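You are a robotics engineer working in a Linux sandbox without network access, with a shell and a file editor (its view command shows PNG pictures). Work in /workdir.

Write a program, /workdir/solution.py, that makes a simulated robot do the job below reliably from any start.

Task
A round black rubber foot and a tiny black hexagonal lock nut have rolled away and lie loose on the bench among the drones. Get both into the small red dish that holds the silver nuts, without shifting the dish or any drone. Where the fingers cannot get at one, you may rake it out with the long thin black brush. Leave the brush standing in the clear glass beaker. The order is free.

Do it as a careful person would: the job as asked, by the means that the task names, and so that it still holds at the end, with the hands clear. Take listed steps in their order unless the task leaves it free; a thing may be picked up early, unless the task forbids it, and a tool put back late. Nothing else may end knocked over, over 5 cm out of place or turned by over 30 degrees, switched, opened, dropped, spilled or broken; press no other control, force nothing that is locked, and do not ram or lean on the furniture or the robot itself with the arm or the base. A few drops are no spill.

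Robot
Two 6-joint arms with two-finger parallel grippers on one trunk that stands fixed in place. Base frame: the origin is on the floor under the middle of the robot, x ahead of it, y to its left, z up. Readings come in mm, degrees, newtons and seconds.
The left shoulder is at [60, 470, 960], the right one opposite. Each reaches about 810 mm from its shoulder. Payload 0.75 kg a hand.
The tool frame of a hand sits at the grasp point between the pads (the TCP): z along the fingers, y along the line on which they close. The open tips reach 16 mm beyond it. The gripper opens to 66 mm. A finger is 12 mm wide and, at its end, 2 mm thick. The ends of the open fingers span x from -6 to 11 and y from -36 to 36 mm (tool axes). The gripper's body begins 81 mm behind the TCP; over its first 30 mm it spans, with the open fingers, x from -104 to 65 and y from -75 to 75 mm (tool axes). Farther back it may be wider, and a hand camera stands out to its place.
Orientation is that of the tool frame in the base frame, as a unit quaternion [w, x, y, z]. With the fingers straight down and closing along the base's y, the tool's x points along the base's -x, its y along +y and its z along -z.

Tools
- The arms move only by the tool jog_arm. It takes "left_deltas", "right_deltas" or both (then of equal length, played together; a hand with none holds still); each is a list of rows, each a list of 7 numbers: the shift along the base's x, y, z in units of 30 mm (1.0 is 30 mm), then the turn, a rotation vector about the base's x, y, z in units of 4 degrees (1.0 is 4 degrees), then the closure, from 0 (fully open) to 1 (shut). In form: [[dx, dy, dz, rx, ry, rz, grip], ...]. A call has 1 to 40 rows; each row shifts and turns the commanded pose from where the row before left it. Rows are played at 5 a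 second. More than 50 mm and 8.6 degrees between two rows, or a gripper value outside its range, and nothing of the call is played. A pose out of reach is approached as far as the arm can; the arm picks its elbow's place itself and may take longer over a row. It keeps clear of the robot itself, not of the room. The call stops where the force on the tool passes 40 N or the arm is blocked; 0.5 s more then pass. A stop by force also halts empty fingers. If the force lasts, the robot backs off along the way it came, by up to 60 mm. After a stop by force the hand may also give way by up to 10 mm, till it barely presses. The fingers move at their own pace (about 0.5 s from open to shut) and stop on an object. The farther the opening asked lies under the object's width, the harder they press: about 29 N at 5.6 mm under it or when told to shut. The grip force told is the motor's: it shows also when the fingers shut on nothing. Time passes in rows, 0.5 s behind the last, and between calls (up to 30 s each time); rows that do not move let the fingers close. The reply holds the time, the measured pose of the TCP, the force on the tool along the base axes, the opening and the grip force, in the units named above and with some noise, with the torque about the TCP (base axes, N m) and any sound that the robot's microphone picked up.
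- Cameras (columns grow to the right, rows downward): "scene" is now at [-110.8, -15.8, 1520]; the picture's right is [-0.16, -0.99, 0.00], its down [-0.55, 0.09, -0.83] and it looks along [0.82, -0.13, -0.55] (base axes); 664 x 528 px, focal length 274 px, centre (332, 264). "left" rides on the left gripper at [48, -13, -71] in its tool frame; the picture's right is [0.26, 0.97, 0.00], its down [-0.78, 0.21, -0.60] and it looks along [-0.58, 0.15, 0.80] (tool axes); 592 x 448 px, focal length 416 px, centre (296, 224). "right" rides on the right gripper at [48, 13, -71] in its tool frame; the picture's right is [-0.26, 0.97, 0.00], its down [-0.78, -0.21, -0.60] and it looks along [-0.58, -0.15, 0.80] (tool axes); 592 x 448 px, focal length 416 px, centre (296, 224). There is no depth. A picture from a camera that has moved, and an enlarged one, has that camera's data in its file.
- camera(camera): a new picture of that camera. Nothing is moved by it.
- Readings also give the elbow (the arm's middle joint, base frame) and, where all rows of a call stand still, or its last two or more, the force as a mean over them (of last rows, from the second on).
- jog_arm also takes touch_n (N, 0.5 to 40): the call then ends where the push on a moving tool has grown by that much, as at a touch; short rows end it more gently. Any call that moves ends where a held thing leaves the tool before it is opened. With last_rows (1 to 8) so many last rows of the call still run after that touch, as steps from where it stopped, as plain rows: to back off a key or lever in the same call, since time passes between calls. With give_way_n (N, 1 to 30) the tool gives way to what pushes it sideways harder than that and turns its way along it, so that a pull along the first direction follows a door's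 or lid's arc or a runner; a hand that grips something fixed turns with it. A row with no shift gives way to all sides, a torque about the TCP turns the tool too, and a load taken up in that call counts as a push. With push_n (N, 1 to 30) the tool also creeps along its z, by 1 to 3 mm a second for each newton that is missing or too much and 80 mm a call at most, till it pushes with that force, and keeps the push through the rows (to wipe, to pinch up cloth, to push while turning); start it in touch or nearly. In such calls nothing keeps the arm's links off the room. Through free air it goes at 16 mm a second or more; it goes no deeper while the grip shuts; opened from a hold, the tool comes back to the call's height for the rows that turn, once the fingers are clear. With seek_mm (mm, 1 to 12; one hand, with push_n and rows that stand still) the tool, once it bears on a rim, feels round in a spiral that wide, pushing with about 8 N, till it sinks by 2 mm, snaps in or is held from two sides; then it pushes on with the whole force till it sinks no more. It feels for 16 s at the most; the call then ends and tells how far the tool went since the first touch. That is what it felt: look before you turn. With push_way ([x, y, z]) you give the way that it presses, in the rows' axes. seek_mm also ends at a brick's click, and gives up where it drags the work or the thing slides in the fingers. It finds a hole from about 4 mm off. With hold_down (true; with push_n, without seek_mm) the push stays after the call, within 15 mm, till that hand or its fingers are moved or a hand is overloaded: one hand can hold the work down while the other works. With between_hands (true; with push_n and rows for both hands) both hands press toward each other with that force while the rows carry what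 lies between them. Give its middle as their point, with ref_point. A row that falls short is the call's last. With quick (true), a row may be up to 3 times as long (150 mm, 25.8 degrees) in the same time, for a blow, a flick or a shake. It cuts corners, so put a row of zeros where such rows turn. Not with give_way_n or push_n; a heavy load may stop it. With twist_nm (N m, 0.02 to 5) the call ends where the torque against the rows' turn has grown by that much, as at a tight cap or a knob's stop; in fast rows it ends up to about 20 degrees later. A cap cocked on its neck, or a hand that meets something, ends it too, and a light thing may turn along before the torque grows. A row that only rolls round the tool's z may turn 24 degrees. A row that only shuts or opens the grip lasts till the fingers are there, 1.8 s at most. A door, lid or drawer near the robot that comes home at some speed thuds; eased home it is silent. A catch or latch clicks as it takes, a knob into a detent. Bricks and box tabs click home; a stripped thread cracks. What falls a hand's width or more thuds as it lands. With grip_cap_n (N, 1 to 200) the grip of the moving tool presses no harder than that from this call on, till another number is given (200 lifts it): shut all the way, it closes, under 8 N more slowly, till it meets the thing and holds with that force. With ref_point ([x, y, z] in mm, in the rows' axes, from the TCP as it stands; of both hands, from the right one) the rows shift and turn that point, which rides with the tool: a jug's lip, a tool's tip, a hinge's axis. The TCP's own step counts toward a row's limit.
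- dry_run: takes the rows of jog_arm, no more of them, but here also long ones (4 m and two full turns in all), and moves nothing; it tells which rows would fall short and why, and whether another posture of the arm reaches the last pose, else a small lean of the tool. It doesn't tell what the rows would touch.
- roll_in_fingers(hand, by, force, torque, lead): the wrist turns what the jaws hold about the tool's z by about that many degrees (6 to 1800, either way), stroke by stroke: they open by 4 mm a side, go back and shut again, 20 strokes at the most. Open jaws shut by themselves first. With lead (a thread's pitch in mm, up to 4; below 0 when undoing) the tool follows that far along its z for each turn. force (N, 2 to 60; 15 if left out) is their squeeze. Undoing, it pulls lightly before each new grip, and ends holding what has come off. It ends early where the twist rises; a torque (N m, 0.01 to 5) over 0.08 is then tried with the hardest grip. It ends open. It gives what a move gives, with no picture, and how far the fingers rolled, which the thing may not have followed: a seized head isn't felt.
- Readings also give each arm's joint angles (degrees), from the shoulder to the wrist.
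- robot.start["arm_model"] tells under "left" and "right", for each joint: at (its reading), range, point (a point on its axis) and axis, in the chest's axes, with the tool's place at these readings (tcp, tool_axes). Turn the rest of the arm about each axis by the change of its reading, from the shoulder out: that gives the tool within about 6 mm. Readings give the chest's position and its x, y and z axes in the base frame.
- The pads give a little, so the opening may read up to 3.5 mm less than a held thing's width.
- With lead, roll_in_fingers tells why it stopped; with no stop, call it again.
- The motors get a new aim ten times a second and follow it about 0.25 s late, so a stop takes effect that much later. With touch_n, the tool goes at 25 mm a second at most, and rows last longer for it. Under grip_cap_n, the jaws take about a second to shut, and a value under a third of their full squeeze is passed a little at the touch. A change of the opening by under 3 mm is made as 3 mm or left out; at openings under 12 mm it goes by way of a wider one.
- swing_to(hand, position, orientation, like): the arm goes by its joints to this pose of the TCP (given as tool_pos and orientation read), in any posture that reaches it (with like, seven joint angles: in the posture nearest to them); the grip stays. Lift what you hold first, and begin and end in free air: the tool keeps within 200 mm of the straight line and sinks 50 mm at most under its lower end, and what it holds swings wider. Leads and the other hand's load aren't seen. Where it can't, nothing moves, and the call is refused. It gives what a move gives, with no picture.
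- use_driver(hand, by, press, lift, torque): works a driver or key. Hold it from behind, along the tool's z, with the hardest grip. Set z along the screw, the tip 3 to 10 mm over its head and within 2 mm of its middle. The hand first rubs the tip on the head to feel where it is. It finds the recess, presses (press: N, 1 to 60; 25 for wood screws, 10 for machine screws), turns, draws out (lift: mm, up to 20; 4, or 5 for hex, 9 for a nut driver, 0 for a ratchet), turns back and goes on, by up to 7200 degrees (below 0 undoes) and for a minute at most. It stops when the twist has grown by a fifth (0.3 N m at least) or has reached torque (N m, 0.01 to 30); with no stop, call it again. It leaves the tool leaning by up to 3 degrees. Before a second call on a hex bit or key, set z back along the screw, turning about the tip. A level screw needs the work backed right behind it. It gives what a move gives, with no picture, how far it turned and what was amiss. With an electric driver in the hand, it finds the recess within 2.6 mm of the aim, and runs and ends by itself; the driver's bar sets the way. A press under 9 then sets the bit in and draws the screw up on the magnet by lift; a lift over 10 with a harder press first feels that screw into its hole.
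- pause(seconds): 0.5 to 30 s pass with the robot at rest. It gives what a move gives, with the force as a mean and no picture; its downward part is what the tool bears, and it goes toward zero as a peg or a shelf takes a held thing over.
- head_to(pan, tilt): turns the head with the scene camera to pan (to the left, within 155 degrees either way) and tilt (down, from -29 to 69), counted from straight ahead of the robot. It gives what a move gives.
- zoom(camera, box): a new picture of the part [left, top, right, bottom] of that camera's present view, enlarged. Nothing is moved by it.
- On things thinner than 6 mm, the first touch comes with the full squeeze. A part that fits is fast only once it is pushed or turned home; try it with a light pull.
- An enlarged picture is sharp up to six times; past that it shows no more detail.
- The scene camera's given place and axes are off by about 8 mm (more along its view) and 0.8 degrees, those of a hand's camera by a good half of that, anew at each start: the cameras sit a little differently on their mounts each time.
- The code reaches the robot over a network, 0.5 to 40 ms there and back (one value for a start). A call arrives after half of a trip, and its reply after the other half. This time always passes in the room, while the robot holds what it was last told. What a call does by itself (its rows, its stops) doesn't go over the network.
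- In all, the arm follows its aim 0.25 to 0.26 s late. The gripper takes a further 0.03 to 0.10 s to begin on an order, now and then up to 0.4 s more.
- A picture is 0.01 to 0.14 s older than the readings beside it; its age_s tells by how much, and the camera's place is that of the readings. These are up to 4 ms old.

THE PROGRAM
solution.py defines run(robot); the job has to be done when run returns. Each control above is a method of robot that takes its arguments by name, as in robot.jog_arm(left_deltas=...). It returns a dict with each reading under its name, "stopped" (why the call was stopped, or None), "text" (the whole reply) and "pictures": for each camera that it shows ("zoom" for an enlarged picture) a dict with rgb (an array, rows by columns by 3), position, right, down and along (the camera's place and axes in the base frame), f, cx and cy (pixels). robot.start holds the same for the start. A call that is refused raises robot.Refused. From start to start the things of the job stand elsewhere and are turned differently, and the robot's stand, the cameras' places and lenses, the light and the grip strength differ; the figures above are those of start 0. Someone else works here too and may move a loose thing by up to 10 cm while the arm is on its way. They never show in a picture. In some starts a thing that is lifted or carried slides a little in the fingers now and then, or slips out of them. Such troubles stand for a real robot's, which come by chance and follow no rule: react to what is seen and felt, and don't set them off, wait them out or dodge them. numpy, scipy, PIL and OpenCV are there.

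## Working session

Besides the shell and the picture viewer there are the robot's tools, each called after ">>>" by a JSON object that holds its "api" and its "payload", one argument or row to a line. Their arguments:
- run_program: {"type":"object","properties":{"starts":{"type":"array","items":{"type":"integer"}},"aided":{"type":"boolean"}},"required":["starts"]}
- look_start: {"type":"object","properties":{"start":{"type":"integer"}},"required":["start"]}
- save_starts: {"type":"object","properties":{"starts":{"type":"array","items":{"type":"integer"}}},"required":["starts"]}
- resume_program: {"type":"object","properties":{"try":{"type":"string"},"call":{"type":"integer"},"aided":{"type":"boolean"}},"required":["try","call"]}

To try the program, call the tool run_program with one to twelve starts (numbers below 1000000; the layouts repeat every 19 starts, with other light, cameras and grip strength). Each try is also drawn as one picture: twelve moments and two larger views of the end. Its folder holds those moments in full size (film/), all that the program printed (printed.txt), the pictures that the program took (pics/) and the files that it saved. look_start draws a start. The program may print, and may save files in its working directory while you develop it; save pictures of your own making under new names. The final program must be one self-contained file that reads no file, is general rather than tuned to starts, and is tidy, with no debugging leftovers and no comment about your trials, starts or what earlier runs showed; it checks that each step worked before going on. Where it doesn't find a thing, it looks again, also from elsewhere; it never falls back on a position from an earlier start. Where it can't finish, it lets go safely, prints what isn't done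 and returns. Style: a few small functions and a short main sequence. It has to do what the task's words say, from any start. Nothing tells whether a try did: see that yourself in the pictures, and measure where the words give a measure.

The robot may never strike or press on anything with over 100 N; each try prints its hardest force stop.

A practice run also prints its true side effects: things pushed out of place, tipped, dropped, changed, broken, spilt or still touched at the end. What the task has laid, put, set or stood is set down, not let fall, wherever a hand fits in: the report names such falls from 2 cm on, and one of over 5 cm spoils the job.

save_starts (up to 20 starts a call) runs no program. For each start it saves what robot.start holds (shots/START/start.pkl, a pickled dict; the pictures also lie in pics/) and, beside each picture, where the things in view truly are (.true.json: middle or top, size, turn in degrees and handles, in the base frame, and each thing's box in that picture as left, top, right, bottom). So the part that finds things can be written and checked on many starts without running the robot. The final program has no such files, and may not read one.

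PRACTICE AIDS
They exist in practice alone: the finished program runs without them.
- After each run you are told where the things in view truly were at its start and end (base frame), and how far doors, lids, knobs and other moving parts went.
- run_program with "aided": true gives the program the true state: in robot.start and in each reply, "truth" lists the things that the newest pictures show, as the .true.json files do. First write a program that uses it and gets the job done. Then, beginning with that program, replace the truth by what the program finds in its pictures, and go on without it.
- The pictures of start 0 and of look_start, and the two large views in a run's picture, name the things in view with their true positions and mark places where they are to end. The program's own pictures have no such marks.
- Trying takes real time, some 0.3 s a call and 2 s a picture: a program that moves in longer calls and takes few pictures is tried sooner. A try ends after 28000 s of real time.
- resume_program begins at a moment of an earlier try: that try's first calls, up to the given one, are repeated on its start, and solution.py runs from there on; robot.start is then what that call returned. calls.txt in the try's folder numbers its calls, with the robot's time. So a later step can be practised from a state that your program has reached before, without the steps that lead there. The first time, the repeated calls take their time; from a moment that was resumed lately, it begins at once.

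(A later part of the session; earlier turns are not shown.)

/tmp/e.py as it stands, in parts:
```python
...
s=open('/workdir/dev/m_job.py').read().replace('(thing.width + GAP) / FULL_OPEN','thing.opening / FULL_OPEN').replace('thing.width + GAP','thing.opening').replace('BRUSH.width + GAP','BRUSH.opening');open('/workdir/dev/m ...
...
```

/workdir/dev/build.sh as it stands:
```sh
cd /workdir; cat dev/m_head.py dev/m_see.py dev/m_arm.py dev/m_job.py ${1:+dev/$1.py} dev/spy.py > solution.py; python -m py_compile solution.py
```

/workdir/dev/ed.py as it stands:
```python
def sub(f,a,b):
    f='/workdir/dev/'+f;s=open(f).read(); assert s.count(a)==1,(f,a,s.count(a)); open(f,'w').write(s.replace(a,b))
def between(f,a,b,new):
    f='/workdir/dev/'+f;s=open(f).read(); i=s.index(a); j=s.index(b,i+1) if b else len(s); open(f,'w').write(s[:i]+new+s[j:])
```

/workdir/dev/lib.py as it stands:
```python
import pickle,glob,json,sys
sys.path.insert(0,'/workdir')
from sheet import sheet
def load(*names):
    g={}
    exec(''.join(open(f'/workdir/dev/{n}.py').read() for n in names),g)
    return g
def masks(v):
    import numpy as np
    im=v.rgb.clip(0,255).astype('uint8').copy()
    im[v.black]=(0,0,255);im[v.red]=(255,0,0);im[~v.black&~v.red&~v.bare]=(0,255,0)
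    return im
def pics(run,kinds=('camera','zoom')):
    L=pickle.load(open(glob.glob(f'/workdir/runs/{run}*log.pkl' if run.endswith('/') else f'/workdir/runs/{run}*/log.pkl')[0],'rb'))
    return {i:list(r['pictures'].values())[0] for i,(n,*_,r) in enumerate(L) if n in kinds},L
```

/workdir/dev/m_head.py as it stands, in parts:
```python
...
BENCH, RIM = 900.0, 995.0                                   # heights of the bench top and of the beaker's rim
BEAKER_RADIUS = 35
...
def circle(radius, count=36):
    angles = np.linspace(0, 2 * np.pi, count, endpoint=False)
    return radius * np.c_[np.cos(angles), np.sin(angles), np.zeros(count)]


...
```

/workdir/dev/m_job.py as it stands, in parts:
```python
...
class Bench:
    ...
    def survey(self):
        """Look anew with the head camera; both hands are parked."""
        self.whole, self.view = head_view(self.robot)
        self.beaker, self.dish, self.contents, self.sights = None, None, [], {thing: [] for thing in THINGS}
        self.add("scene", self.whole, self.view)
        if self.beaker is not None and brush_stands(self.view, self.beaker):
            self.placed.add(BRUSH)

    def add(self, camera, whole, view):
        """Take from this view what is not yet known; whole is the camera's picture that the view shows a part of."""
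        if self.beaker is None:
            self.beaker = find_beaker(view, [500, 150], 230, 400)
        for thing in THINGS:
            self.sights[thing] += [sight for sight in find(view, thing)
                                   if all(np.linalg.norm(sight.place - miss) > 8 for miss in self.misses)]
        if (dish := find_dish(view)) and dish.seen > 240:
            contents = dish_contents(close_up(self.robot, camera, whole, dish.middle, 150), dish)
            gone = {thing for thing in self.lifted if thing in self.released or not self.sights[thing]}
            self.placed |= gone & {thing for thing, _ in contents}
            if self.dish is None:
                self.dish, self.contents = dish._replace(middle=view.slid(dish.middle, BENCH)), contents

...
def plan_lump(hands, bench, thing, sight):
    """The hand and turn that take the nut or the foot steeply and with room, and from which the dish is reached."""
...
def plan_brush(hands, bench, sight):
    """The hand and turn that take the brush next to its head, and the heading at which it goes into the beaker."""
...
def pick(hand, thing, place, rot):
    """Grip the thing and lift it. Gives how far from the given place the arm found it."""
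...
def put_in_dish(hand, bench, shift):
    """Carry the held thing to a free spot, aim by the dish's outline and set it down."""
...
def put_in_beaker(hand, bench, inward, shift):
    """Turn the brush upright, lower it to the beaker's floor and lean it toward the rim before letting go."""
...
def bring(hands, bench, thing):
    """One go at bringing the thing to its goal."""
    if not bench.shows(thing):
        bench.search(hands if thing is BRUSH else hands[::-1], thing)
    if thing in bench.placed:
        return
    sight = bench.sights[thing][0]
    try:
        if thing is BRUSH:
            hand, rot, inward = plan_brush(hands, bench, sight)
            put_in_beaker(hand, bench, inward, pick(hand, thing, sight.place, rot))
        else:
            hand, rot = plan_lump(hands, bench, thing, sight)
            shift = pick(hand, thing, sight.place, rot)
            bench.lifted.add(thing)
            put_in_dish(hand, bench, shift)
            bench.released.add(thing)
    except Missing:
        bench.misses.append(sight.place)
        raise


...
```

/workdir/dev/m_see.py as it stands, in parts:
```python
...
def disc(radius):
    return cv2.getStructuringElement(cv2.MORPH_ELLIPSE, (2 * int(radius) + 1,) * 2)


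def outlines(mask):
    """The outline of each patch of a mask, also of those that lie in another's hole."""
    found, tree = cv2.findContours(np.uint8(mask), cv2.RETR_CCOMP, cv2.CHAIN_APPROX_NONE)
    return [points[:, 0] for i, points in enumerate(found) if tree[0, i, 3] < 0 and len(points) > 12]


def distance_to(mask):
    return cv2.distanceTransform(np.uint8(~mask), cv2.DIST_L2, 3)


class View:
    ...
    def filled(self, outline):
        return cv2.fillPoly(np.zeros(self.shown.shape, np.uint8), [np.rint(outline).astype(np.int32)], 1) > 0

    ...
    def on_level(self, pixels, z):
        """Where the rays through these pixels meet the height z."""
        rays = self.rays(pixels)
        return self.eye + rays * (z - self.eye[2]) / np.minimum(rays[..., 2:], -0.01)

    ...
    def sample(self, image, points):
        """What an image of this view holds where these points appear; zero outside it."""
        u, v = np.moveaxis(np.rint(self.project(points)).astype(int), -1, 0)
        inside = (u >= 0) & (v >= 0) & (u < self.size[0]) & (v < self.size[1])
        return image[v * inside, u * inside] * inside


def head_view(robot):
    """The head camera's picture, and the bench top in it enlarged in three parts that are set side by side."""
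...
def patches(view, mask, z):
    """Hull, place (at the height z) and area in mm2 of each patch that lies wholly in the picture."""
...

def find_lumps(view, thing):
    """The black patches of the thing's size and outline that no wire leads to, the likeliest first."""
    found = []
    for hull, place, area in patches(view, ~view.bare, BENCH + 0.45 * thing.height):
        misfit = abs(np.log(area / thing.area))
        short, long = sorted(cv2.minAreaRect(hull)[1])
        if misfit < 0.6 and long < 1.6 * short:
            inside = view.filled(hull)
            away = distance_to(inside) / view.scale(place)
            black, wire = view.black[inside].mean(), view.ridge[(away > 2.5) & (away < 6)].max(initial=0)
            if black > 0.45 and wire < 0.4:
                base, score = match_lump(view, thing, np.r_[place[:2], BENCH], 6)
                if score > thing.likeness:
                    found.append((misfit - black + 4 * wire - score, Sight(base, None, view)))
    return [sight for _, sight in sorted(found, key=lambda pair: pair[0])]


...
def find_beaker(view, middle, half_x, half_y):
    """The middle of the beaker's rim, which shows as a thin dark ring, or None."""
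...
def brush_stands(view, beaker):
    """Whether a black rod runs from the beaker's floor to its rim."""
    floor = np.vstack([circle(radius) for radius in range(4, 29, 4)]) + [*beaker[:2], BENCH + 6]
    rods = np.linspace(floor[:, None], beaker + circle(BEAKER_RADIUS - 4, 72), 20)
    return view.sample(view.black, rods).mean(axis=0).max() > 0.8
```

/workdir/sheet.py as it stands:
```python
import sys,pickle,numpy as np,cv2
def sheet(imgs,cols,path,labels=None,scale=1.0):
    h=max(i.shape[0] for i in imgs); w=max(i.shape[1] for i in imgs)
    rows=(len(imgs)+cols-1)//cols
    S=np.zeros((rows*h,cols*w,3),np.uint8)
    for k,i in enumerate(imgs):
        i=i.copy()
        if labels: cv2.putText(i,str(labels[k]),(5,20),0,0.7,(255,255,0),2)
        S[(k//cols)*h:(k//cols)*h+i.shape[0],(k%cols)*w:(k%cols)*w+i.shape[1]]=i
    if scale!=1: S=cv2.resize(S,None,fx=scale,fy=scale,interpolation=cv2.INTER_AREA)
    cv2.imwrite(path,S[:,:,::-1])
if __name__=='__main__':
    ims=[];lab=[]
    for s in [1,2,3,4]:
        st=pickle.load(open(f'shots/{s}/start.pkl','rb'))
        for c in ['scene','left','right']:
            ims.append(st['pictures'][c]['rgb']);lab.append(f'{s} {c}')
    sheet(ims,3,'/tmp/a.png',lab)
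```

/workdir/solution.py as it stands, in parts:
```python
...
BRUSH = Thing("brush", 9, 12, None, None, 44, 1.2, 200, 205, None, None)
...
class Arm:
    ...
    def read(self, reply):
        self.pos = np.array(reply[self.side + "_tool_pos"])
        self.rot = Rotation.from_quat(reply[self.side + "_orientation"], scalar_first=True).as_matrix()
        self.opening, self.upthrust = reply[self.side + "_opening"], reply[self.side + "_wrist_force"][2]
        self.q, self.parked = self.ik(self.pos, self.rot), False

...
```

View /tmp/b.png

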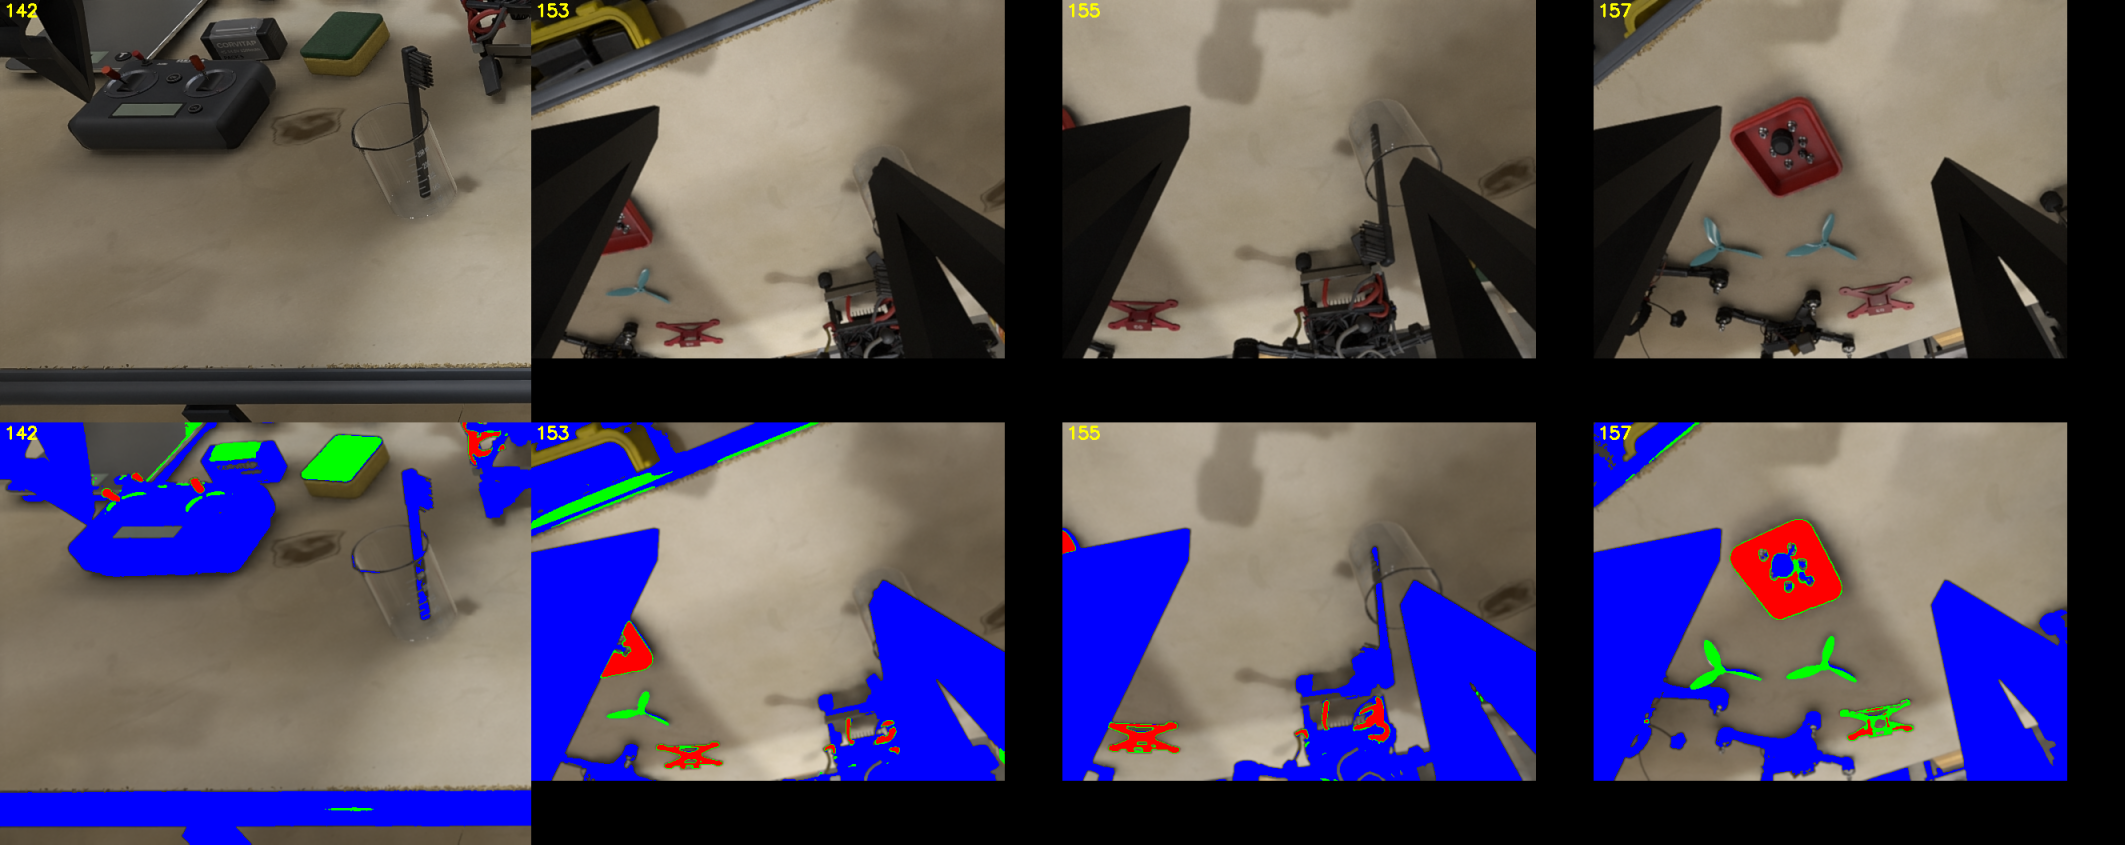

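```bash
cd /workdir/dev; cp m_see.py m_see_old.py; python3 - <<'E'
from ed import *
sub('m_see.py','''def find_lumps(view, thing):
    """The black patches of the thing's size and outline that no wire leads to, the likeliest first."""
    found = []
    for hull, place, area in patches(view, ~view.bare, BENCH + 0.45 * thing.height):
''','''def beside_dish(view):
    """What stands on the bench, less the dish and the dark seam round it, which would join it to its neighbours."""
    for outline in sorted(outlines(view.red), key=cv2.contourArea)[-1:]:
        scale = view.scale(view.on_level(outline.mean(axis=0), BENCH + 15))
        if cv2.contourArea(outline) > 2000 * scale ** 2:
            return ~view.bare & (distance_to(view.filled(cv2.convexHull(outline)[:, 0])) > 3 * scale)
    return ~view.bare


def find_lumps(view, thing):
    """The black patches of the thing's size and outline that no wire leads to, the likeliest first."""
    found = []
    for hull, place, area in patches(view, beside_dish(view), BENCH + 0.45 * thing.height):
''')
sub('m_see.py','''    return view.sample(view.black, rods).mean(axis=0).max() > 0.8''','''    black = cv2.morphologyEx(np.uint8(view.black), cv2.MORPH_CLOSE, disc(3 * view.scale(beaker)))    # past the scale
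    return view.sample(black, rods).mean(axis=0).max() > 0.8''')
E
cat t30.py; cat t26.py | head -50
```

```text
import sys;sys.path.insert(0,'/workdir/dev')
from lib import *
G=load('m_head','m_see','m_arm','m_job');globals().update(G)
np.set_printoptions(suppress=True,precision=2,linewidth=200)
P,L=pics(sys.argv[1]);ks=list(map(int,sys.argv[4:]));tp=np.array([float(sys.argv[2]),float(sys.argv[3]),900]);ims=[]
for k in ks:
    view=View(P[k]);thing=NUT
    for hull, place, area in patches(view, ~view.bare, BENCH + 0.45 * thing.height):
        if np.linalg.norm(place-tp)<30:
            short, long = sorted(cv2.minAreaRect(hull)[1]);inside = view.filled(hull);away = distance_to(inside) / view.scale(place)
            print(k,place,'area',round(area),'asp',round(long/short,2),'black',view.black[inside].mean().round(2),'wire',view.ridge[(away > 2.5) & (away < 6)].max(initial=0).round(2),'score',match_lump(view, thing, np.r_[place[:2], BENCH], 6)[1].round(2))
    ims+=[P[k]['rgb'],masks(view)]
sheet(ims,2,'/tmp/a.png',[k for k in ks for _ in (0,1)],1.0)
import sys;sys.path.insert(0,'/workdir/dev')
from lib import *
import numpy as np,os
globals().update(load('m_head','m_see'))
np.set_printoptions(suppress=True,precision=2,linewidth=200)
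D=pickle.load(open('/tmp/dishes.pkl','rb'))
def indish(T,name):
    if name not in T: return None
    d=T['nut dish'];p=(np.array(T[name]['centre'])-d['centre'])@turn('z',d['yaw'])
    return p if abs(p[0])<48 and abs(p[1])<43 and p[2]<15 else None
bad=[];n=0
for name,i,p,dish,T,S in D:
    v=View(p);dish=Dish(*dish)
    c=dish_contents(v,dish);N=[s for t,s in c if t is NUT];F=[s for t,s in c if t is FOOT]
    tn,tf=indish(T,'lock nut'),indish(T,'rubber foot');n+=tn is not None
    if len(N)!=(tn is not None) or len(F)!=(tf is not None): print(name,i,'nut',tn,[s[:2] for s in N],'foot',tf,len(F));bad.append((p['rgb'][100:430,170:500],i))
print(n,len(bad))
if bad: sheet([b[0] for b in bad[:24]],6,'/tmp/a.png',[b[1] for b in bad[:24]],0.8)
```

```bash
cd /workdir; cat > dev/t33.py <<'E'
import sys;sys.path.insert(0,'/workdir/dev')
from lib import *
import numpy as np,os
from multiprocessing import Pool
O=load('m_head','m_see_old');N=load('m_head','m_see')
np.set_printoptions(suppress=True,precision=1,linewidth=200)
class R:
    def __init__(s,L,i): s.it=iter(L[i:i+4])
    def camera(s,**k): return next(s.it)[2]
    zoom=camera
def one(d):
    out=[];L=pickle.load(open(d+'/log.pkl','rb'));T={};held=False
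    for i,(n,kw,r) in enumerate(L):
        for t in r.get('truth') or []: T[t['name']]=t
        if n!='camera': continue
        if kw['camera']=='scene':
            if [x[0] for x in L[i+1:i+4]]!=['zoom']*3: continue
            for x in L[i+1:i+4]:
                for t in x[2].get('truth') or []: T[t['name']]=t
            v=N['head_view'](R(L,i))[1]
            b=N['find_beaker'](v,[500,150],230,400)
            if b is not None and 'flux brush' in T:
                true=T['flux brush']['centre'][2]>950
                o,nw=O['brush_stands'](v,b),N['brush_stands'](v,b)
                if o!=true or nw!=true: out.append(f'{d[14:]} {i} stands {true} old {o} new {nw}')
        else: v=N['View'](r['pictures'][kw['camera']])
        for k in 0,1:
            a=[s.place for s in O['find'](v,O['THINGS'][k])];b=[s.place for s in N['find'](v,N['THINGS'][k])]
            name=N['THINGS'][k].name
            for tag,x,y in ('lost',a,b),('new',b,a):
                for p in x:
                    if not any(np.linalg.norm(p-q)<3 for q in y): out.append(f"{d[14:]} {i} {kw['camera']} {name} {tag} {p[:2]} true {T.get(name,{}).get('centre')}")
    return out
if __name__=='__main__':
    ds=[d for d in sorted(glob.glob(sys.argv[1])) if os.path.exists(d+'/log.pkl')]
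    with Pool(2) as p:
        for o in p.imap(one,ds):
            for l in o: print(l,flush=True)
E
time OMP_NUM_THREADS=1 python3 dev/t33.py '/workdir/runs/03[0-3]*'
```

```text
032_start48 85 right rubber foot new [412.2 -88.3] true [411.0, -87.0, 911.0]
033_start40 63 scene rubber foot new [416.3 -78.1] true [412.0, -70.0, 911.0]
033_start40 77 right rubber foot new [405.9 -72.8] true [412.0, -70.0, 911.0]
033_start40 81 scene rubber foot new [416.3 -78.1] true [412.0, -70.0, 911.0]
033_start40 90 right rubber foot new [404.5 -90.6] true [412.0, -70.0, 911.0]
033_start40 117 scene rubber foot new [416.2 -78.1] true [412.0, -70.0, 911.0]
033_start40 161 scene rubber foot new [416.1 -78.1] true [412.0, -70.0, 911.0]
033_start40 190 left rubber foot new [416.6 -65.3] true [412.0, -70.0, 911.0]
033_start40 204 scene rubber foot new [416.  -78.1] true [412.0, -70.0, 911.0]
033_start40 218 right rubber foot new [405.7 -73.2] true [412.0, -70.0, 911.0]
033_start40 222 scene rubber foot new [416.  -78.1] true [412.0, -70.0, 911.0]
033_start40 258 scene rubber foot new [416.1 -78.1] true [412.0, -70.0, 911.0]
033_start51 141 stands True old False new True
033_start51 184 stands True old False new False
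033_start51 226 stands True old False new False
033_start51 268 stands True old False new False
033_start51 310 stands True old False new False
033_start51 352 stands True old False new False
real	1m38.097s
user	3m7.834s
sys	0m3.773s
```

```bash
cd /workdir; cat > dev/t34.py <<'E'
import sys;sys.path.insert(0,'/workdir/dev')
from lib import *
import numpy as np,os
from multiprocessing import Pool
globals().update(load('m_head','m_see'))
np.set_printoptions(suppress=True,precision=2,linewidth=200)
class R:
    def __init__(s,L,i): s.it=iter(L[i:i+4])
    def camera(s,**k): return next(s.it)[2]
    zoom=camera
def score(view,beaker,close,z,top=0):
    floor = np.vstack([circle(radius) for radius in range(4, 29, 4)]) + [*beaker[:2], BENCH + z]
    rods = np.linspace(floor[:, None], beaker + circle(BEAKER_RADIUS - 4, 72), 20)
    rods = rods + (rods[-1]-rods[0])*top
    black = cv2.morphologyEx(np.uint8(view.black), cv2.MORPH_CLOSE, disc(close * view.scale(beaker)))
    return view.sample(black, rods).mean(axis=0).max()
def one(d):
    out=[];L=pickle.load(open(d+'/log.pkl','rb'));T={}
    for i,(n,kw,r) in enumerate(L):
        for t in r.get('truth') or []: T[t['name']]=t
        if n!='camera' or kw['camera']!='scene' or [x[0] for x in L[i+1:i+4]]!=['zoom']*3: continue
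        for x in L[i+1:i+4]:
            for t in x[2].get('truth') or []: T[t['name']]=t
        v=head_view(R(L,i))[1]
        b=find_beaker(v,[500,150],230,400)
        if b is not None and 'flux brush' in T:
            out.append((d[14:],i,T['flux brush']['centre'][2]>950,np.array([score(v,b,*a) for a in ((0,6),(3,6),(3,20),(3,6,0.3),(0,6,0.4),(3,6,0.4))])))
    return out
if __name__=='__main__':
    ds=[d for d in sorted(glob.glob(sys.argv[1])) if os.path.exists(d+'/log.pkl')]
    with Pool(2) as p: A=sum(p.map(one,ds),[])
    for f in True,False:
        S=np.array([a[3] for a in A if a[2]==f]);print(f,len(S));print(np.percentile(S,[0,2,10,50,90,98,100],axis=0))
    for a in A:
        if a[2] and a[3].min()<0.85 or not a[2] and a[3].max()>0.5: print(*a)
E
time OMP_NUM_THREADS=1 python3 dev/t34.py '/workdir/runs/0[23][0-9]*'
```

```text
True 94
[[0.75 0.8  0.8  0.85 0.85 0.9 ]
 [0.75 0.8  0.8  0.85 0.85 0.9 ]
 [0.95 0.95 0.95 0.95 0.95 0.95]
 [1.   1.   1.   1.   1.   1.  ]
 [1.   1.   1.   1.   1.   1.  ]
 [1.   1.   1.   1.   1.   1.  ]
 [1.   1.   1.   1.   1.   1.  ]]
False 280
[[0.   0.   0.   0.   0.   0.  ]
 [0.   0.   0.   0.05 0.05 0.05]
 [0.   0.   0.   0.1  0.1  0.1 ]
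 [0.05 0.05 0.1  0.15 0.15 0.15]
 [0.1  0.15 0.15 0.3  0.4  0.4 ]
 [0.35 0.35 0.42 0.65 0.75 0.75]
 [0.35 0.35 0.45 0.65 0.75 0.75]]
023_start20 6 False [0.35 0.35 0.45 0.65 0.75 0.75]
023_start20 50 False [0.35 0.35 0.45 0.65 0.75 0.75]
023_start20 91 False [0.35 0.35 0.45 0.65 0.75 0.75]
023_start23 6 False [0.15 0.15 0.2  0.45 0.5  0.55]
023_start23 19 False [0.15 0.15 0.2  0.45 0.5  0.55]
023_start23 62 False [0.1  0.15 0.15 0.45 0.5  0.55]
023_start23 107 False [0.1  0.15 0.15 0.45 0.5  0.55]
023_start23 120 False [0.15 0.15 0.2  0.45 0.5  0.55]
023_start23 138 False [0.15 0.15 0.2  0.45 0.5  0.55]
023_start23 171 False [0.15 0.15 0.2  0.45 0.5  0.55]
023_start26 6 False [0.15 0.2  0.25 0.45 0.5  0.55]
023_start26 49 False [0.15 0.2  0.25 0.45 0.5  0.6 ]
023_start26 92 False [0.15 0.2  0.25 0.45 0.5  0.6 ]
031_start39 6 False [0.35 0.35 0.4  0.65 0.75 0.75]
031_start39 29 False [0.35 0.35 0.45 0.65 0.75 0.75]
031_start39 71 False [0.35 0.35 0.45 0.65 0.75 0.75]
031_start39 112 False [0.35 0.35 0.45 0.65 0.75 0.75]
032_start42 6 False [0.15 0.2  0.2  0.5  0.5  0.6 ]
032_start42 11 False [0.15 0.15 0.2  0.5  0.5  0.6 ]
032_start42 26 False [0.15 0.2  0.2  0.45 0.5  0.55]
032_start42 57 False [0.15 0.2  0.2  0.45 0.5  0.55]
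032_start42 70 False [0.15 0.2  0.2  0.5  0.5  0.6 ]
032_start42 113 False [0.15 0.2  0.2  0.5  0.5  0.6 ]
033_start42 6 False [0.15 0.2  0.2  0.5  0.5  0.6 ]
033_start42 49 False [0.15 0.2  0.2  0.5  0.5  0.55]
033_start42 93 False [0.15 0.2  0.2  0.5  0.5  0.55]
033_start51 141 True [0.75 0.85 0.8  0.85 0.85 0.9 ]
033_start51 184 True [0.75 0.8  0.8  0.9  0.85 0.9 ]
033_start51 226 True [0.75 0.8  0.8  0.85 0.9  0.9 ]
033_start51 268 True [0.75 0.8  0.8  0.85 0.9  0.9 ]
033_start51 310 True [0.75 0.8  0.8  0.85 0.9  0.9 ]
033_start51 352 True [0.75 0.8  0.8  0.85 0.85 0.9 ]
real	1m7.517s
user	1m51.050s
sys	0m7.495s
```

```bash
cd /workdir/dev; python3 - <<'E'
from ed import *
sub('m_see.py','''    black = cv2.morphologyEx(np.uint8(view.black), cv2.MORPH_CLOSE, disc(3 * view.scale(beaker)))    # past the scale
    return view.sample(black, rods).mean(axis=0).max() > 0.8''','''    return view.sample(view.black, rods).mean(axis=0).max() > 0.55''')
sub('m_see.py','''"""Whether a black rod runs from the beaker's floor to its rim."""''','''"""Whether a black rod runs from the beaker's floor to its rim; the scale on the glass may hide a part of it."""''')
sub('m_job.py','''            self.placed.add(BRUSH)
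''','''            self.placed |= self.gone() & {BRUSH}

    def gone(self):
        """The things that were taken from the bench and have not fallen back on it."""
        return {thing for thing in self.lifted if thing in self.released or not self.sights[thing]}
''')
sub('m_job.py','''            gone = {thing for thing in self.lifted if thing in self.released or not self.sights[thing]}
            self.placed |= gone & {thing for thing, _ in contents}
''','''            self.placed |= self.gone() & {thing for thing, _ in contents}
''')
between('m_job.py','''    try:
        if thing is BRUSH:
            hand, rot, inward = plan_brush''','''    except Missing:''','''    try:
        hand, rot, *inward = (plan_brush if thing is BRUSH else plan_lump)(hands, bench, sight)
''') if 0 else None
sub('m_job.py','''        if thing is BRUSH:
            hand, rot, inward = plan_brush(hands, bench, sight)
            put_in_beaker(hand, bench, inward, pick(hand, thing, sight.place, rot))
        else:
            hand, rot = plan_lump(hands, bench, thing, sight)
            shift = pick(hand, thing, sight.place, rot)
            bench.lifted.add(thing)
            put_in_dish(hand, bench, shift)
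            bench.released.add(thing)
''','''        if thing is BRUSH:
            hand, rot, inward = plan_brush(hands, bench, sight)
        else:
            hand, rot = plan_lump(hands, bench, thing, sight)
        shift = pick(hand, thing, sight.place, rot)
        bench.lifted.add(thing)
        if thing is BRUSH:
            put_in_beaker(hand, bench, inward, shift)
        else:
            put_in_dish(hand, bench, shift)
        bench.released.add(thing)
''')
E
awk 'length>120' m_[hsaj]*.py | grep -v old; rm m_see_old.py; cd ..; sh dev/build.sh; cat dev/build.sh dev/brief.sh; python3 -c "import ast;ast.parse(open('/workdir/solution.py').read())"
```

```text
cd /workdir; cat dev/m_head.py dev/m_see.py dev/m_arm.py dev/m_job.py ${1:+dev/$1.py} dev/spy.py > solution.py; python -m py_compile solution.py
# usage: brief.sh N pattern  (last N runs)
cd /workdir
for d in $(ls -d runs/* | tail -$1); do echo "== $d"; grep -E "${2:-Trouble|lifted|] left|released|done|Error|spy}" $d/dev.txt | cut -c1-${3:-170}; done
```

>>> {"api": "run_program", "payload": {
  "starts": [40,51,58,59,60,61,62,63,64,65,66,67],
  "aided": true
}}

```text
start 40: the program ran to its end; ended at 171 s after 139 calls; force stops 0; side effects: none; picture: runs/034_start40/film.png
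truly, at the start (base frame, mm): rubber foot middle [389.0, -117.0, 911.0], turned -82.0 degrees; nut dish middle [480.0, -120.0, 911.0], turned -90.0 degrees; lock nut middle [360.0, -313.0, 904.0], turned -70.0 degrees; flux brush middle [347.0, 52.0, 906.0], turned -90.0 degrees; lab beaker middle [434.0, 258.0, 947.0], turned 36.0 degrees; propeller nut middle [391.0, -275.0, 938.0], turned -90.0 degrees; long-range drone motor middle [391.0, -275.0, 920.0], turned to 0.0 degrees (shut 0.0, open 360.0); spare nut middle [461.0, -118.0, 906.0], turned -67.0 degrees; spare nut middle [468.0, -141.0, 906.0], turned -84.0 degrees; spare nut middle [463.0, -92.0, 906.0], turned -71.0 degrees; spare nut middle [494.0, -144.0, 906.0], turned -55.0 degrees; spare nut middle [497.0, -121.0, 906.0], turned -41.0 degrees; spare nut middle [496.0, -98.0, 906.0], turned -75.0 degrees; calibration key middle [605.0, 563.0, 945.0], slid to -0.0 (shut 0.0, open 2.0); propeller middle [532.0, -241.0, 904.0], turned 157.0 degrees; pitch stick middle [653.0, 571.0, 969.0], turned to 0.0 degrees (shut 0.0, open 24.0)
truly, at the end (base frame, mm): rubber foot middle [480.0, -112.0, 913.0], turned -119.0 degrees; nut dish middle [480.0, -120.0, 911.0], turned -90.0 degrees; lock nut middle [483.0, -149.0, 906.0], turned 0.0 degrees; flux brush middle [445.0, 238.0, 971.0], turned 118.0 degrees; lab beaker middle [434.0, 258.0, 947.0], turned 36.0 degrees; cargo drone tracking ball middle [362.0, -609.0, 1109.0], turned 178.0 degrees; cargo drone tracking ball middle [361.0, -593.0, 1076.0], turned 178.0 degrees; screw-on propeller middle [323.0, -525.0, 1000.0], turned -90.0 degrees; cargo drone motor middle [329.0, -536.0, 987.0], turned to -0.0 degrees (shut 0.0, open 360.0);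 propeller nut middle [362.0, -518.0, 938.0], turned -90.0 degrees; long-range drone motor middle [362.0, -518.0, 920.0], turned to 0.0 degrees (shut 0.0, open 360.0); propeller nut middle [391.0, -275.0, 938.0], turned -90.0 degrees; long-range drone motor middle [391.0, -275.0, 920.0], turned to 0.0 degrees (shut 0.0, open 360.0); long-range drone middle [485.0, -405.0, 945.0], turned -94.0 degrees; screw-on propeller middle [535.0, -532.0, 1000.0], turned -90.0 degrees; cargo drone motor middle [541.0, -543.0, 987.0], turned to -0.0 degrees (shut 0.0, open 360.0)
truly, parts that move: long-range drone motor turns from 0 (shut) to 360 (open) degrees: 0 at the start, 0 to 0 on the way, 0 at the end; calibration key slides from 0 (shut) to 2 (open) mm: -0 at the start, -0 to -0 on the way, -0 at the end; pitch stick turns from 0 (shut) to 24 (open) degrees: 0 at the start, 0 to 0 on the way, 0 at the end; cargo drone motor turns from 0 (shut) to 360 (open) degrees: -0 at the start, -0 to -0 on the way, -0 at the end; long-range drone motor turns from 0 (shut) to 360 (open) degrees: 0 at the start, 0 to 0 on the way, 0 at the end; long-range drone motor turns from 0 (shut) to 360 (open) degrees: 0 at the start, 0 to 0 on the way, 0 at the end; cargo drone motor turns from 0 (shut) to 360 (open) degrees: -0 at the start, -0 to -0 on the way, -0 at the end; cargo drone motor turns from 0 (shut) to 360 (open) degrees: -0 at the start, -0 to -0 on the way, -0 at the end

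start 51: the program ran to its end; ended at 180 s after 140 calls; force stops 0; side effects: none; picture: runs/034_start51/film.png
truly, at the start (base frame, mm): rubber foot middle [326.0, -104.0, 911.0], turned 49.0 degrees; nut dish middle [460.0, 38.0, 911.0], turned -8.0 degrees; flux brush middle [347.0, 152.0, 906.0], turned -90.0 degrees; lab beaker middle [512.0, 404.0, 947.0], turned -37.0 degrees; cargo drone tracking ball middle [362.0, -509.0, 1109.0], turned 178.0 degrees; cargo drone tracking ball middle [361.0, -493.0, 1076.0], turned 178.0 degrees; screw-on propeller middle [323.0, -425.0, 1000.0], turned -90.0 degrees; cargo drone motor middle [329.0, -436.0, 987.0], turned to -0.0 degrees (shut 0.0, open 360.0); propeller nut middle [362.0, -418.0, 938.0], turned -90.0 degrees; cargo drone middle [439.0, -578.0, 1000.0], turned 178.0 degrees; long-range drone motor middle [362.0, -418.0, 920.0], turned to 0.0 degrees (shut 0.0, open 360.0); screw-on propeller middle [535.0, -432.0, 1000.0], turned -90.0 degrees; screw-on propeller middle [310.0, -720.0, 1000.0], turned -90.0 degrees; cargo drone motor middle [541.0, -443.0, 987.0], turned to -0.0 degrees (shut 0.0, open 360.0); cargo drone tracking ball middle [567.0, -536.0, 1000.0], turned 178.0 degrees; propeller nut middle [552.0, -436.0, 938.0], turned -90.0 degrees
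truly, at the end (base frame, mm): rubber foot middle [447.0, 39.0, 913.0], turned 61.0 degrees; nut dish middle [460.0, 38.0, 911.0], turned -8.0 degrees; lock nut middle [475.0, 40.0, 906.0], turned -144.0 degrees; flux brush middle [526.0, 382.0, 971.0], turned 131.0 degrees; lab beaker middle [511.0, 402.0, 947.0], turned -34.0 degrees; cargo drone tracking ball middle [362.0, -509.0, 1109.0], turned 178.0 degrees; cargo drone tracking ball middle [361.0, -493.0, 1076.0], turned 178.0 degrees; screw-on propeller middle [323.0, -425.0, 1000.0], turned -90.0 degrees; cargo drone motor middle [329.0, -436.0, 987.0], turned to -0.0 degrees (shut 0.0, open 360.0); propeller nut middle [362.0, -418.0, 938.0], turned -90.0 degrees; long-range drone motor middle [362.0, -418.0, 920.0], turned to 0.0 degrees (shut 0.0, open 360.0); cargo drone middle [439.0, -578.0, 1000.0], turned 178.0 degrees; screw-on propeller middle [535.0, -432.0, 1000.0], turned -90.0 degrees; screw-on propeller middle [310.0, -720.0, 1000.0], turned -90.0 degrees; cargo drone motor middle [541.0, -443.0, 987.0], turned to -0.0 degrees (shut 0.0, open 360.0); cargo drone motor middle [320.0, -713.0, 987.0], turned to -0.0 degrees (shut 0.0, open 360.0)
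truly, parts that move: cargo drone motor turns from 0 (shut) to 360 (open) degrees: -0 at the start, -0 to -0 on the way, -0 at the end; long-range drone motor turns from 0 (shut) to 360 (open) degrees: 0 at the start, 0 to 0 on the way, 0 at the end; cargo drone motor turns from 0 (shut) to 360 (open) degrees: -0 at the start, -0 to -0 on the way, -0 at the end; long-range drone motor turns from 0 (shut) to 360 (open) degrees: 0 at the start, 0 to 0 on the way, 0 at the end; long-range drone motor turns from 0 (shut) to 360 (open) degrees: 0 at the start, 0 to 0 on the way, 0 at the end; long-range drone motor turns from 0 (shut) to 360 (open) degrees: 0 at the start, 0 to 0 on the way, 0 at the end; cargo drone motor turns from 0 (shut) to 360 (open) degrees: -0 at the start, -0 to -0 on the way, -0 at the end; box clasp turns from 0 (shut) to 120 (open) degrees: 0 at the start, 0 to 0 on the way, 0 at the end

start 58: the program ran to its end; ended at 171 s after 138 calls; force stops 0; side effects: none; picture: runs/034_start58/film.png
truly, at the start (base frame, mm): rubber foot middle [453.0, -201.0, 911.0], turned 180.0 degrees; nut dish middle [494.0, -38.0, 911.0], turned -73.0 degrees; flux brush middle [397.0, 52.0, 906.0], turned -90.0 degrees; lab beaker middle [624.0, 220.0, 947.0], turned 159.0 degrees; propeller nut middle [441.0, -275.0, 938.0], turned -90.0 degrees; long-range drone motor middle [441.0, -275.0, 920.0], turned to 0.0 degrees (shut 0.0, open 360.0); spare nut middle [476.0, -42.0, 906.0], turned -50.0 degrees; spare nut middle [470.0, -16.0, 906.0], turned -54.0 degrees; spare nut middle [488.0, -62.0, 906.0], turned -67.0 degrees; spare nut middle [514.0, -57.0, 906.0], turned -38.0 degrees; spare nut middle [510.0, -34.0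, 906.0], turned -24.0 degrees; spare nut middle [502.0, -12.0, 906.0], turned -58.0 degrees; calibration key middle [655.0, 563.0, 945.0], slid to -0.0 (shut 0.0, open 2.0)
truly, at the end (base frame, mm): rubber foot middle [494.0, -19.0, 913.0], turned 141.0 degrees; nut dish middle [496.0, -37.0, 911.0], turned -73.0 degrees; lock nut middle [501.0, -55.0, 906.0], turned -13.0 degrees; flux brush middle [621.0, 203.0, 978.0], turned 122.0 degrees; lab beaker middle [624.0, 220.0, 947.0], turned 158.0 degrees; cargo drone tracking ball middle [411.0, -609.0, 1109.0], turned 178.0 degrees; cargo drone tracking ball middle [411.0, -593.0, 1076.0], turned 178.0 degrees; screw-on propeller middle [373.0, -525.0, 1000.0], turned -90.0 degrees; cargo drone motor middle [379.0, -536.0, 987.0], turned to -0.0 degrees (shut 0.0, open 360.0); propeller nut middle [411.0, -518.0, 938.0], turned -90.0 degrees; long-range drone motor middle [411.0, -518.0, 920.0], turned to 0.0 degrees (shut 0.0, open 360.0); propeller nut middle [441.0, -275.0, 938.0], turned -90.0 degrees; long-range drone motor middle [441.0, -275.0, 920.0], turned to 0.0 degrees (shut 0.0, open 360.0); long-range drone middle [534.0, -405.0, 945.0], turned -94.0 degrees; screw-on propeller middle [585.0, -532.0, 1000.0], turned -90.0 degrees; cargo drone middle [489.0, -678.0, 1000.0], turned 178.0 degrees
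truly, parts that move: long-range drone motor turns from 0 (shut) to 360 (open) degrees: 0 at the start, 0 to 0 on the way, 0 at the end; calibration key slides from 0 (shut) to 2 (open) mm: -0 at the start, -0 to -0 on the way, -0 at the end; cargo drone motor turns from 0 (shut) to 360 (open) degrees: -0 at the start, -0 to -0 on the way, -0 at the end; long-range drone motor turns from 0 (shut) to 360 (open) degrees: 0 at the start, 0 to 0 on the way, 0 at the end; long-range drone motor turns from 0 (shut) to 360 (open) degrees: 0 at the start, 0 to 0 on the way, 0 at the end; cargo drone motor turns from 0 (shut) to 360 (open) degrees: -0 at the start, -0 to -0 on the way, -0 at the end; cargo drone motor turns from 0 (shut) to 360 (open) degrees: -0 at the start, -0 to -0 on the way, -0 at the end; long-range drone motor turns from 0 (shut) to 360 (open) degrees: 0 at the start, 0 to 0 on the way, 0 at the end

start 59: the program ran to its end; ended at 225 s after 187 calls; force stops 0; side effects: none; picture: runs/034_start59/film.png
truly, at the start (base frame, mm): rubber foot middle [389.0, -117.0, 911.0], turned -82.0 degrees; nut dish middle [480.0, -120.0, 911.0], turned -90.0 degrees; lock nut middle [360.0, -313.0, 904.0], turned -70.0 degrees; flux brush middle [347.0, 52.0, 906.0], turned -90.0 degrees; lab beaker middle [434.0, 258.0, 947.0], turned 36.0 degrees; propeller nut middle [391.0, -275.0, 938.0], turned -90.0 degrees; long-range drone motor middle [391.0, -275.0, 920.0], turned to 0.0 degrees (shut 0.0, open 360.0); spare nut middle [461.0, -118.0, 906.0], turned -67.0 degrees; spare nut middle [463.0, -92.0, 906.0], turned -71.0 degrees; spare nut middle [468.0, -141.0, 906.0], turned -84.0 degrees; spare nut middle [494.0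, -144.0, 906.0], turned -55.0 degrees; spare nut middle [497.0, -121.0, 906.0], turned -41.0 degrees; spare nut middle [496.0, -98.0, 906.0], turned -75.0 degrees; calibration key middle [605.0, 563.0, 945.0], slid to -0.0 (shut 0.0, open 2.0); propeller middle [532.0, -241.0, 904.0], turned 157.0 degrees; pitch stick middle [653.0, 571.0, 969.0], turned to 0.0 degrees (shut 0.0, open 24.0)
truly, at the end (base frame, mm): rubber foot middle [479.0, -108.0, 913.0], turned -134.0 degrees; nut dish middle [480.0, -120.0, 911.0], turned -90.0 degrees; lock nut middle [482.0, -145.0, 906.0], turned -88.0 degrees; flux brush middle [455.0, 245.0, 973.0], turned 122.0 degrees; lab beaker middle [434.0, 260.0, 947.0], turned 38.0 degrees; cargo drone tracking ball middle [362.0, -609.0, 1109.0], turned 178.0 degrees; cargo drone tracking ball middle [361.0, -593.0, 1076.0], turned 178.0 degrees; screw-on propeller middle [323.0, -525.0, 1000.0], turned -90.0 degrees; cargo drone motor middle [329.0, -536.0, 987.0], turned to -0.0 degrees (shut 0.0, open 360.0); propeller nut middle [362.0, -518.0, 938.0], turned -90.0 degrees; long-range drone motor middle [362.0, -518.0, 920.0], turned to 0.0 degrees (shut 0.0, open 360.0); propeller nut middle [391.0, -275.0, 938.0], turned -90.0 degrees; long-range drone motor middle [391.0, -275.0, 920.0], turned to 0.0 degrees (shut 0.0, open 360.0); long-range drone middle [485.0, -405.0, 945.0], turned -94.0 degrees; screw-on propeller middle [535.0, -532.0, 1000.0], turned -90.0 degrees; cargo drone motor middle [541.0, -543.0, 987.0], turned to -0.0 degrees (shut 0.0, open 360.0)
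truly, parts that move: long-range drone motor turns from 0 (shut) to 360 (open) degrees: 0 at the start, 0 to 0 on the way, 0 at the end; calibration key slides from 0 (shut) to 2 (open) mm: -0 at the start, -0 to -0 on the way, -0 at the end; pitch stick turns from 0 (shut) to 24 (open) degrees: 0 at the start, 0 to 0 on the way, 0 at the end; cargo drone motor turns from 0 (shut) to 360 (open) degrees: -0 at the start, -0 to -0 on the way, -0 at the end; long-range drone motor turns from 0 (shut) to 360 (open) degrees: 0 at the start, 0 to 0 on the way, 0 at the end; long-range drone motor turns from 0 (shut) to 360 (open) degrees: 0 at the start, 0 to 0 on the way, 0 at the end; cargo drone motor turns from 0 (shut) to 360 (open) degrees: -0 at the start, -0 to -0 on the way, -0 at the end; long-range drone motor turns from 0 (shut) to 360 (open) degrees: 0 at the start, 0 to 0 on the way, 0 at the end

start 60: the program ran to its end; ended at 179 s after 146 calls; force stops 0; side effects: none; picture: runs/034_start60/film.png
truly, at the start (base frame, mm): rubber foot middle [320.0, 4.0, 911.0], turned 52.0 degrees; nut dish middle [449.0, 69.0, 911.0], turned -46.0 degrees; flux brush middle [347.0, 152.0, 906.0], turned -90.0 degrees; lab beaker middle [434.0, 396.0, 947.0], turned -10.0 degrees; cargo drone tracking ball middle [362.0, -509.0, 1109.0], turned 178.0 degrees; cargo drone tracking ball middle [361.0, -493.0, 1076.0], turned 178.0 degrees; screw-on propeller middle [323.0, -425.0, 1000.0], turned -90.0 degrees; cargo drone motor middle [329.0, -436.0, 987.0], turned to -0.0 degrees (shut 0.0, open 360.0); propeller nut middle [362.0, -418.0, 938.0], turned -90.0 degrees; cargo drone middle [439.0, -578.0, 1000.0], turned 178.0 degrees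; long-range drone motor middle [362.0, -418.0, 920.0], turned to 0.0 degrees (shut 0.0, open 360.0); screw-on propeller middle [535.0, -432.0, 1000.0], turned -90.0 degrees; screw-on propeller middle [310.0, -720.0, 1000.0], turned -90.0 degrees; cargo drone motor middle [541.0, -443.0, 987.0], turned to -0.0 degrees (shut 0.0, open 360.0); cargo drone tracking ball middle [567.0, -536.0, 1000.0], turned 178.0 degrees; spare nut middle [417.0, 78.0, 906.0], turned -26.0 degrees
truly, at the end (base frame, mm): rubber foot middle [442.0, 82.0, 913.0], turned 60.0 degrees; nut dish middle [451.0, 71.0, 911.0], turned -46.0 degrees; lock nut middle [463.0, 63.0, 906.0], turned -176.0 degrees; flux brush middle [447.0, 373.0, 971.0], turned 122.0 degrees; lab beaker middle [436.0, 395.0, 947.0], turned -11.0 degrees; cargo drone tracking ball middle [362.0, -509.0, 1109.0], turned 178.0 degrees; cargo drone tracking ball middle [361.0, -493.0, 1076.0], turned 178.0 degrees; screw-on propeller middle [323.0, -425.0, 1000.0], turned -90.0 degrees; cargo drone motor middle [329.0, -436.0, 987.0], turned to -0.0 degrees (shut 0.0, open 360.0); long-range drone motor middle [362.0, -418.0, 920.0], turned to 0.0 degrees (shut 0.0, open 360.0); cargo drone middle [439.0, -578.0, 1000.0], turned 178.0 degrees; screw-on propeller middle [535.0, -432.0, 1000.0], turned -90.0 degrees; screw-on propeller middle [310.0, -720.0, 1000.0], turned -90.0 degrees; cargo drone motor middle [541.0, -443.0, 987.0], turned to -0.0 degrees (shut 0.0, open 360.0); cargo drone motor middle [320.0, -713.0, 987.0], turned to -0.0 degrees (shut 0.0, open 360.0); cargo drone tracking ball middle [567.0, -536.0, 1000.0], turned 178.0 degrees
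truly, parts that move: cargo drone motor turns from 0 (shut) to 360 (open) degrees: -0 at the start, -0 to -0 on the way, -0 at the end; long-range drone motor turns from 0 (shut) to 360 (open) degrees: 0 at the start, 0 to 0 on the way, 0 at the end; cargo drone motor turns from 0 (shut) to 360 (open) degrees: -0 at the start, -0 to -0 on the way, -0 at the end; cargo drone motor turns from 0 (shut) to 360 (open) degrees: -0 at the start, -0 to -0 on the way, -0 at the end; long-range drone motor turns from 0 (shut) to 360 (open) degrees: 0 at the start, 0 to 0 on the way, 0 at the end; long-range drone motor turns from 0 (shut) to 360 (open) degrees: 0 at the start, 0 to 0 on the way, 0 at the end; long-range drone motor turns from 0 (shut) to 360 (open) degrees: 0 at the start, 0 to 0 on the way, 0 at the end; cargo drone motor turns from 0 (shut) to 360 (open) degrees: -0 at the start, -0 to -0 on the way, -0 at the end

start 61: the program ran to its end; ended at 184 s after 152 calls; force stops 0; side effects: none; picture: runs/034_start61/film.png
truly, at the start (base frame, mm): rubber foot middle [360.0, -198.0, 911.0], turned -88.0 degrees; nut dish middle [449.0, -89.0, 911.0], turned -87.0 degrees; lock nut middle [360.0, -313.0, 904.0], turned -70.0 degrees; flux brush middle [347.0, 52.0, 906.0], turned -90.0 degrees; lab beaker middle [544.0, 247.0, 947.0], turned 71.0 degrees; propeller nut middle [391.0, -275.0, 938.0], turned -90.0 degrees; long-range drone motor middle [391.0, -275.0, 920.0], turned to 0.0 degrees (shut 0.0, open 360.0); spare nut middle [438.0, -111.0, 906.0], turned -80.0 degrees; spare nut middle [430.0, -88.0, 906.0], turned -63.0 degrees; spare nut middle [464.0, -112.0, 906.0], turned -51.0 degrees; spare nut middle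 [466.0, -89.0, 906.0], turned -38.0 degrees; spare nut middle [463.0, -66.0, 906.0], turned -71.0 degrees; propeller middle [531.0, -241.0, 904.0], turned 157.0 degrees; long-range drone middle [484.0, -405.0, 945.0], turned -94.0 degrees; propeller nut middle [590.0, -286.0, 938.0], turned -90.0 degrees; calibration key middle [605.0, 563.0, 945.0], slid to -0.0 (shut 0.0, open 2.0)
truly, at the end (base frame, mm): rubber foot middle [448.0, -79.0, 913.0], turned -131.0 degrees; nut dish middle [449.0, -89.0, 911.0], turned -87.0 degrees; lock nut middle [454.0, -111.0, 906.0], turned -5.0 degrees; flux brush middle [545.0, 224.0, 971.0], turned 87.0 degrees; lab beaker middle [544.0, 247.0, 947.0], turned 71.0 degrees; cargo drone tracking ball middle [361.0, -609.0, 1109.0], turned 178.0 degrees; cargo drone tracking ball middle [361.0, -593.0, 1076.0], turned 178.0 degrees; screw-on propeller middle [323.0, -525.0, 1000.0], turned -90.0 degrees; cargo drone motor middle [329.0, -536.0, 987.0], turned to -0.0 degrees (shut 0.0, open 360.0); propeller nut middle [361.0, -518.0, 938.0], turned -90.0 degrees; long-range drone motor middle [361.0, -518.0, 920.0], turned to 0.0 degrees (shut 0.0, open 360.0); propeller nut middle [391.0, -275.0, 938.0], turned -90.0 degrees; long-range drone motor middle [391.0, -275.0, 920.0], turned to 0.0 degrees (shut 0.0, open 360.0); screw-on propeller middle [535.0, -532.0, 1000.0], turned -90.0 degrees; long-range drone middle [484.0, -405.0, 945.0], turned -94.0 degrees; cargo drone motor middle [541.0, -543.0, 987.0], turned to -0.0 degrees (shut 0.0, open 360.0)
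truly, parts that move: long-range drone motor turns from 0 (shut) to 360 (open) degrees: 0 at the start, 0 to 0 on the way, 0 at the end; calibration key slides from 0 (shut) to 2 (open) mm: -0 at the start, -0 to -0 on the way, -0 at the end; long-range drone motor turns from 0 (shut) to 360 (open) degrees: 0 at the start, 0 to 0 on the way, 0 at the end; long-range drone motor turns from 0 (shut) to 360 (open) degrees: 0 at the start, 0 to 0 on the way, 0 at the end; cargo drone motor turns from 0 (shut) to 360 (open) degrees: -0 at the start, -0 to -0 on the way, -0 at the end; long-range drone motor turns from 0 (shut) to 360 (open) degrees: 0 at the start, 0 to 0 on the way, 0 at the end; cargo drone motor turns from 0 (shut) to 360 (open) degrees: -0 at the start, -0 to -0 on the way, -0 at the end; long-range drone motor turns from 0 (shut) to 360 (open) degrees: 0 at the start, 0 to 0 on the way, 0 at the end

start 62: the program ran to its end; ended at 386 s after 308 calls; force stops 0; side effects: none; picture: runs/034_start62/film.png
truly, at the start (base frame, mm): rubber foot middle [383.0, -51.0, 911.0], turned -35.0 degrees; nut dish middle [494.0, 27.0, 911.0], turned -55.0 degrees; flux brush middle [397.0, 152.0, 906.0], turned -90.0 degrees; lab beaker middle [604.0, 274.0, 947.0], turned 91.0 degrees; cargo drone tracking ball middle [412.0, -509.0, 1109.0], turned 178.0 degrees; cargo drone tracking ball middle [411.0, -493.0, 1076.0], turned 178.0 degrees; screw-on propeller middle [373.0, -425.0, 1000.0], turned -90.0 degrees; cargo drone motor middle [379.0, -436.0, 987.0], turned to -0.0 degrees (shut 0.0, open 360.0); long-range drone motor middle [412.0, -418.0, 920.0], turned to 0.0 degrees (shut 0.0, open 360.0); cargo drone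 middle [489.0, -578.0, 1000.0], turned 178.0 degrees; screw-on propeller middle [360.0, -720.0, 1000.0], turned -90.0 degrees; cargo drone motor middle [370.0, -713.0, 987.0], turned to -0.0 degrees (shut 0.0, open 360.0); screw-on propeller middle [585.0, -432.0, 1000.0], turned -90.0 degrees; cargo drone motor middle [591.0, -443.0, 987.0], turned to -0.0 degrees (shut 0.0, open 360.0); spare nut middle [464.0, 41.0, 906.0], turned -36.0 degrees; spare nut middle [478.0, 18.0, 906.0], turned -31.0 degrees
truly, at the end (base frame, mm): rubber foot middle [486.0, 35.0, 913.0], turned -37.0 degrees; nut dish middle [494.0, 27.0, 911.0], turned -55.0 degrees; lock nut middle [513.0, 8.0, 906.0], turned 29.0 degrees; flux brush middle [598.0, 253.0, 971.0], turned 80.0 degrees; lab beaker middle [604.0, 274.0, 947.0], turned 91.0 degrees; cargo drone tracking ball middle [412.0, -509.0, 1109.0], turned 178.0 degrees; cargo drone tracking ball middle [411.0, -493.0, 1076.0], turned 178.0 degrees; screw-on propeller middle [373.0, -425.0, 1000.0], turned -90.0 degrees; cargo drone motor middle [379.0, -436.0, 987.0], turned to -0.0 degrees (shut 0.0, open 360.0); propeller nut middle [412.0, -418.0, 938.0], turned -90.0 degrees; long-range drone motor middle [412.0, -418.0, 920.0], turned to 0.0 degrees (shut 0.0, open 360.0); cargo drone middle [489.0, -578.0, 1000.0], turned 178.0 degrees; screw-on propeller middle [360.0, -720.0, 1000.0], turned -90.0 degrees; cargo drone motor middle [370.0, -713.0, 987.0], turned to -0.0 degrees (shut 0.0, open 360.0); screw-on propeller middle [585.0, -432.0, 1000.0], turned -90.0 degrees; cargo drone motor middle [591.0, -443.0, 987.0], turned to -0.0 degrees (shut 0.0, open 360.0)
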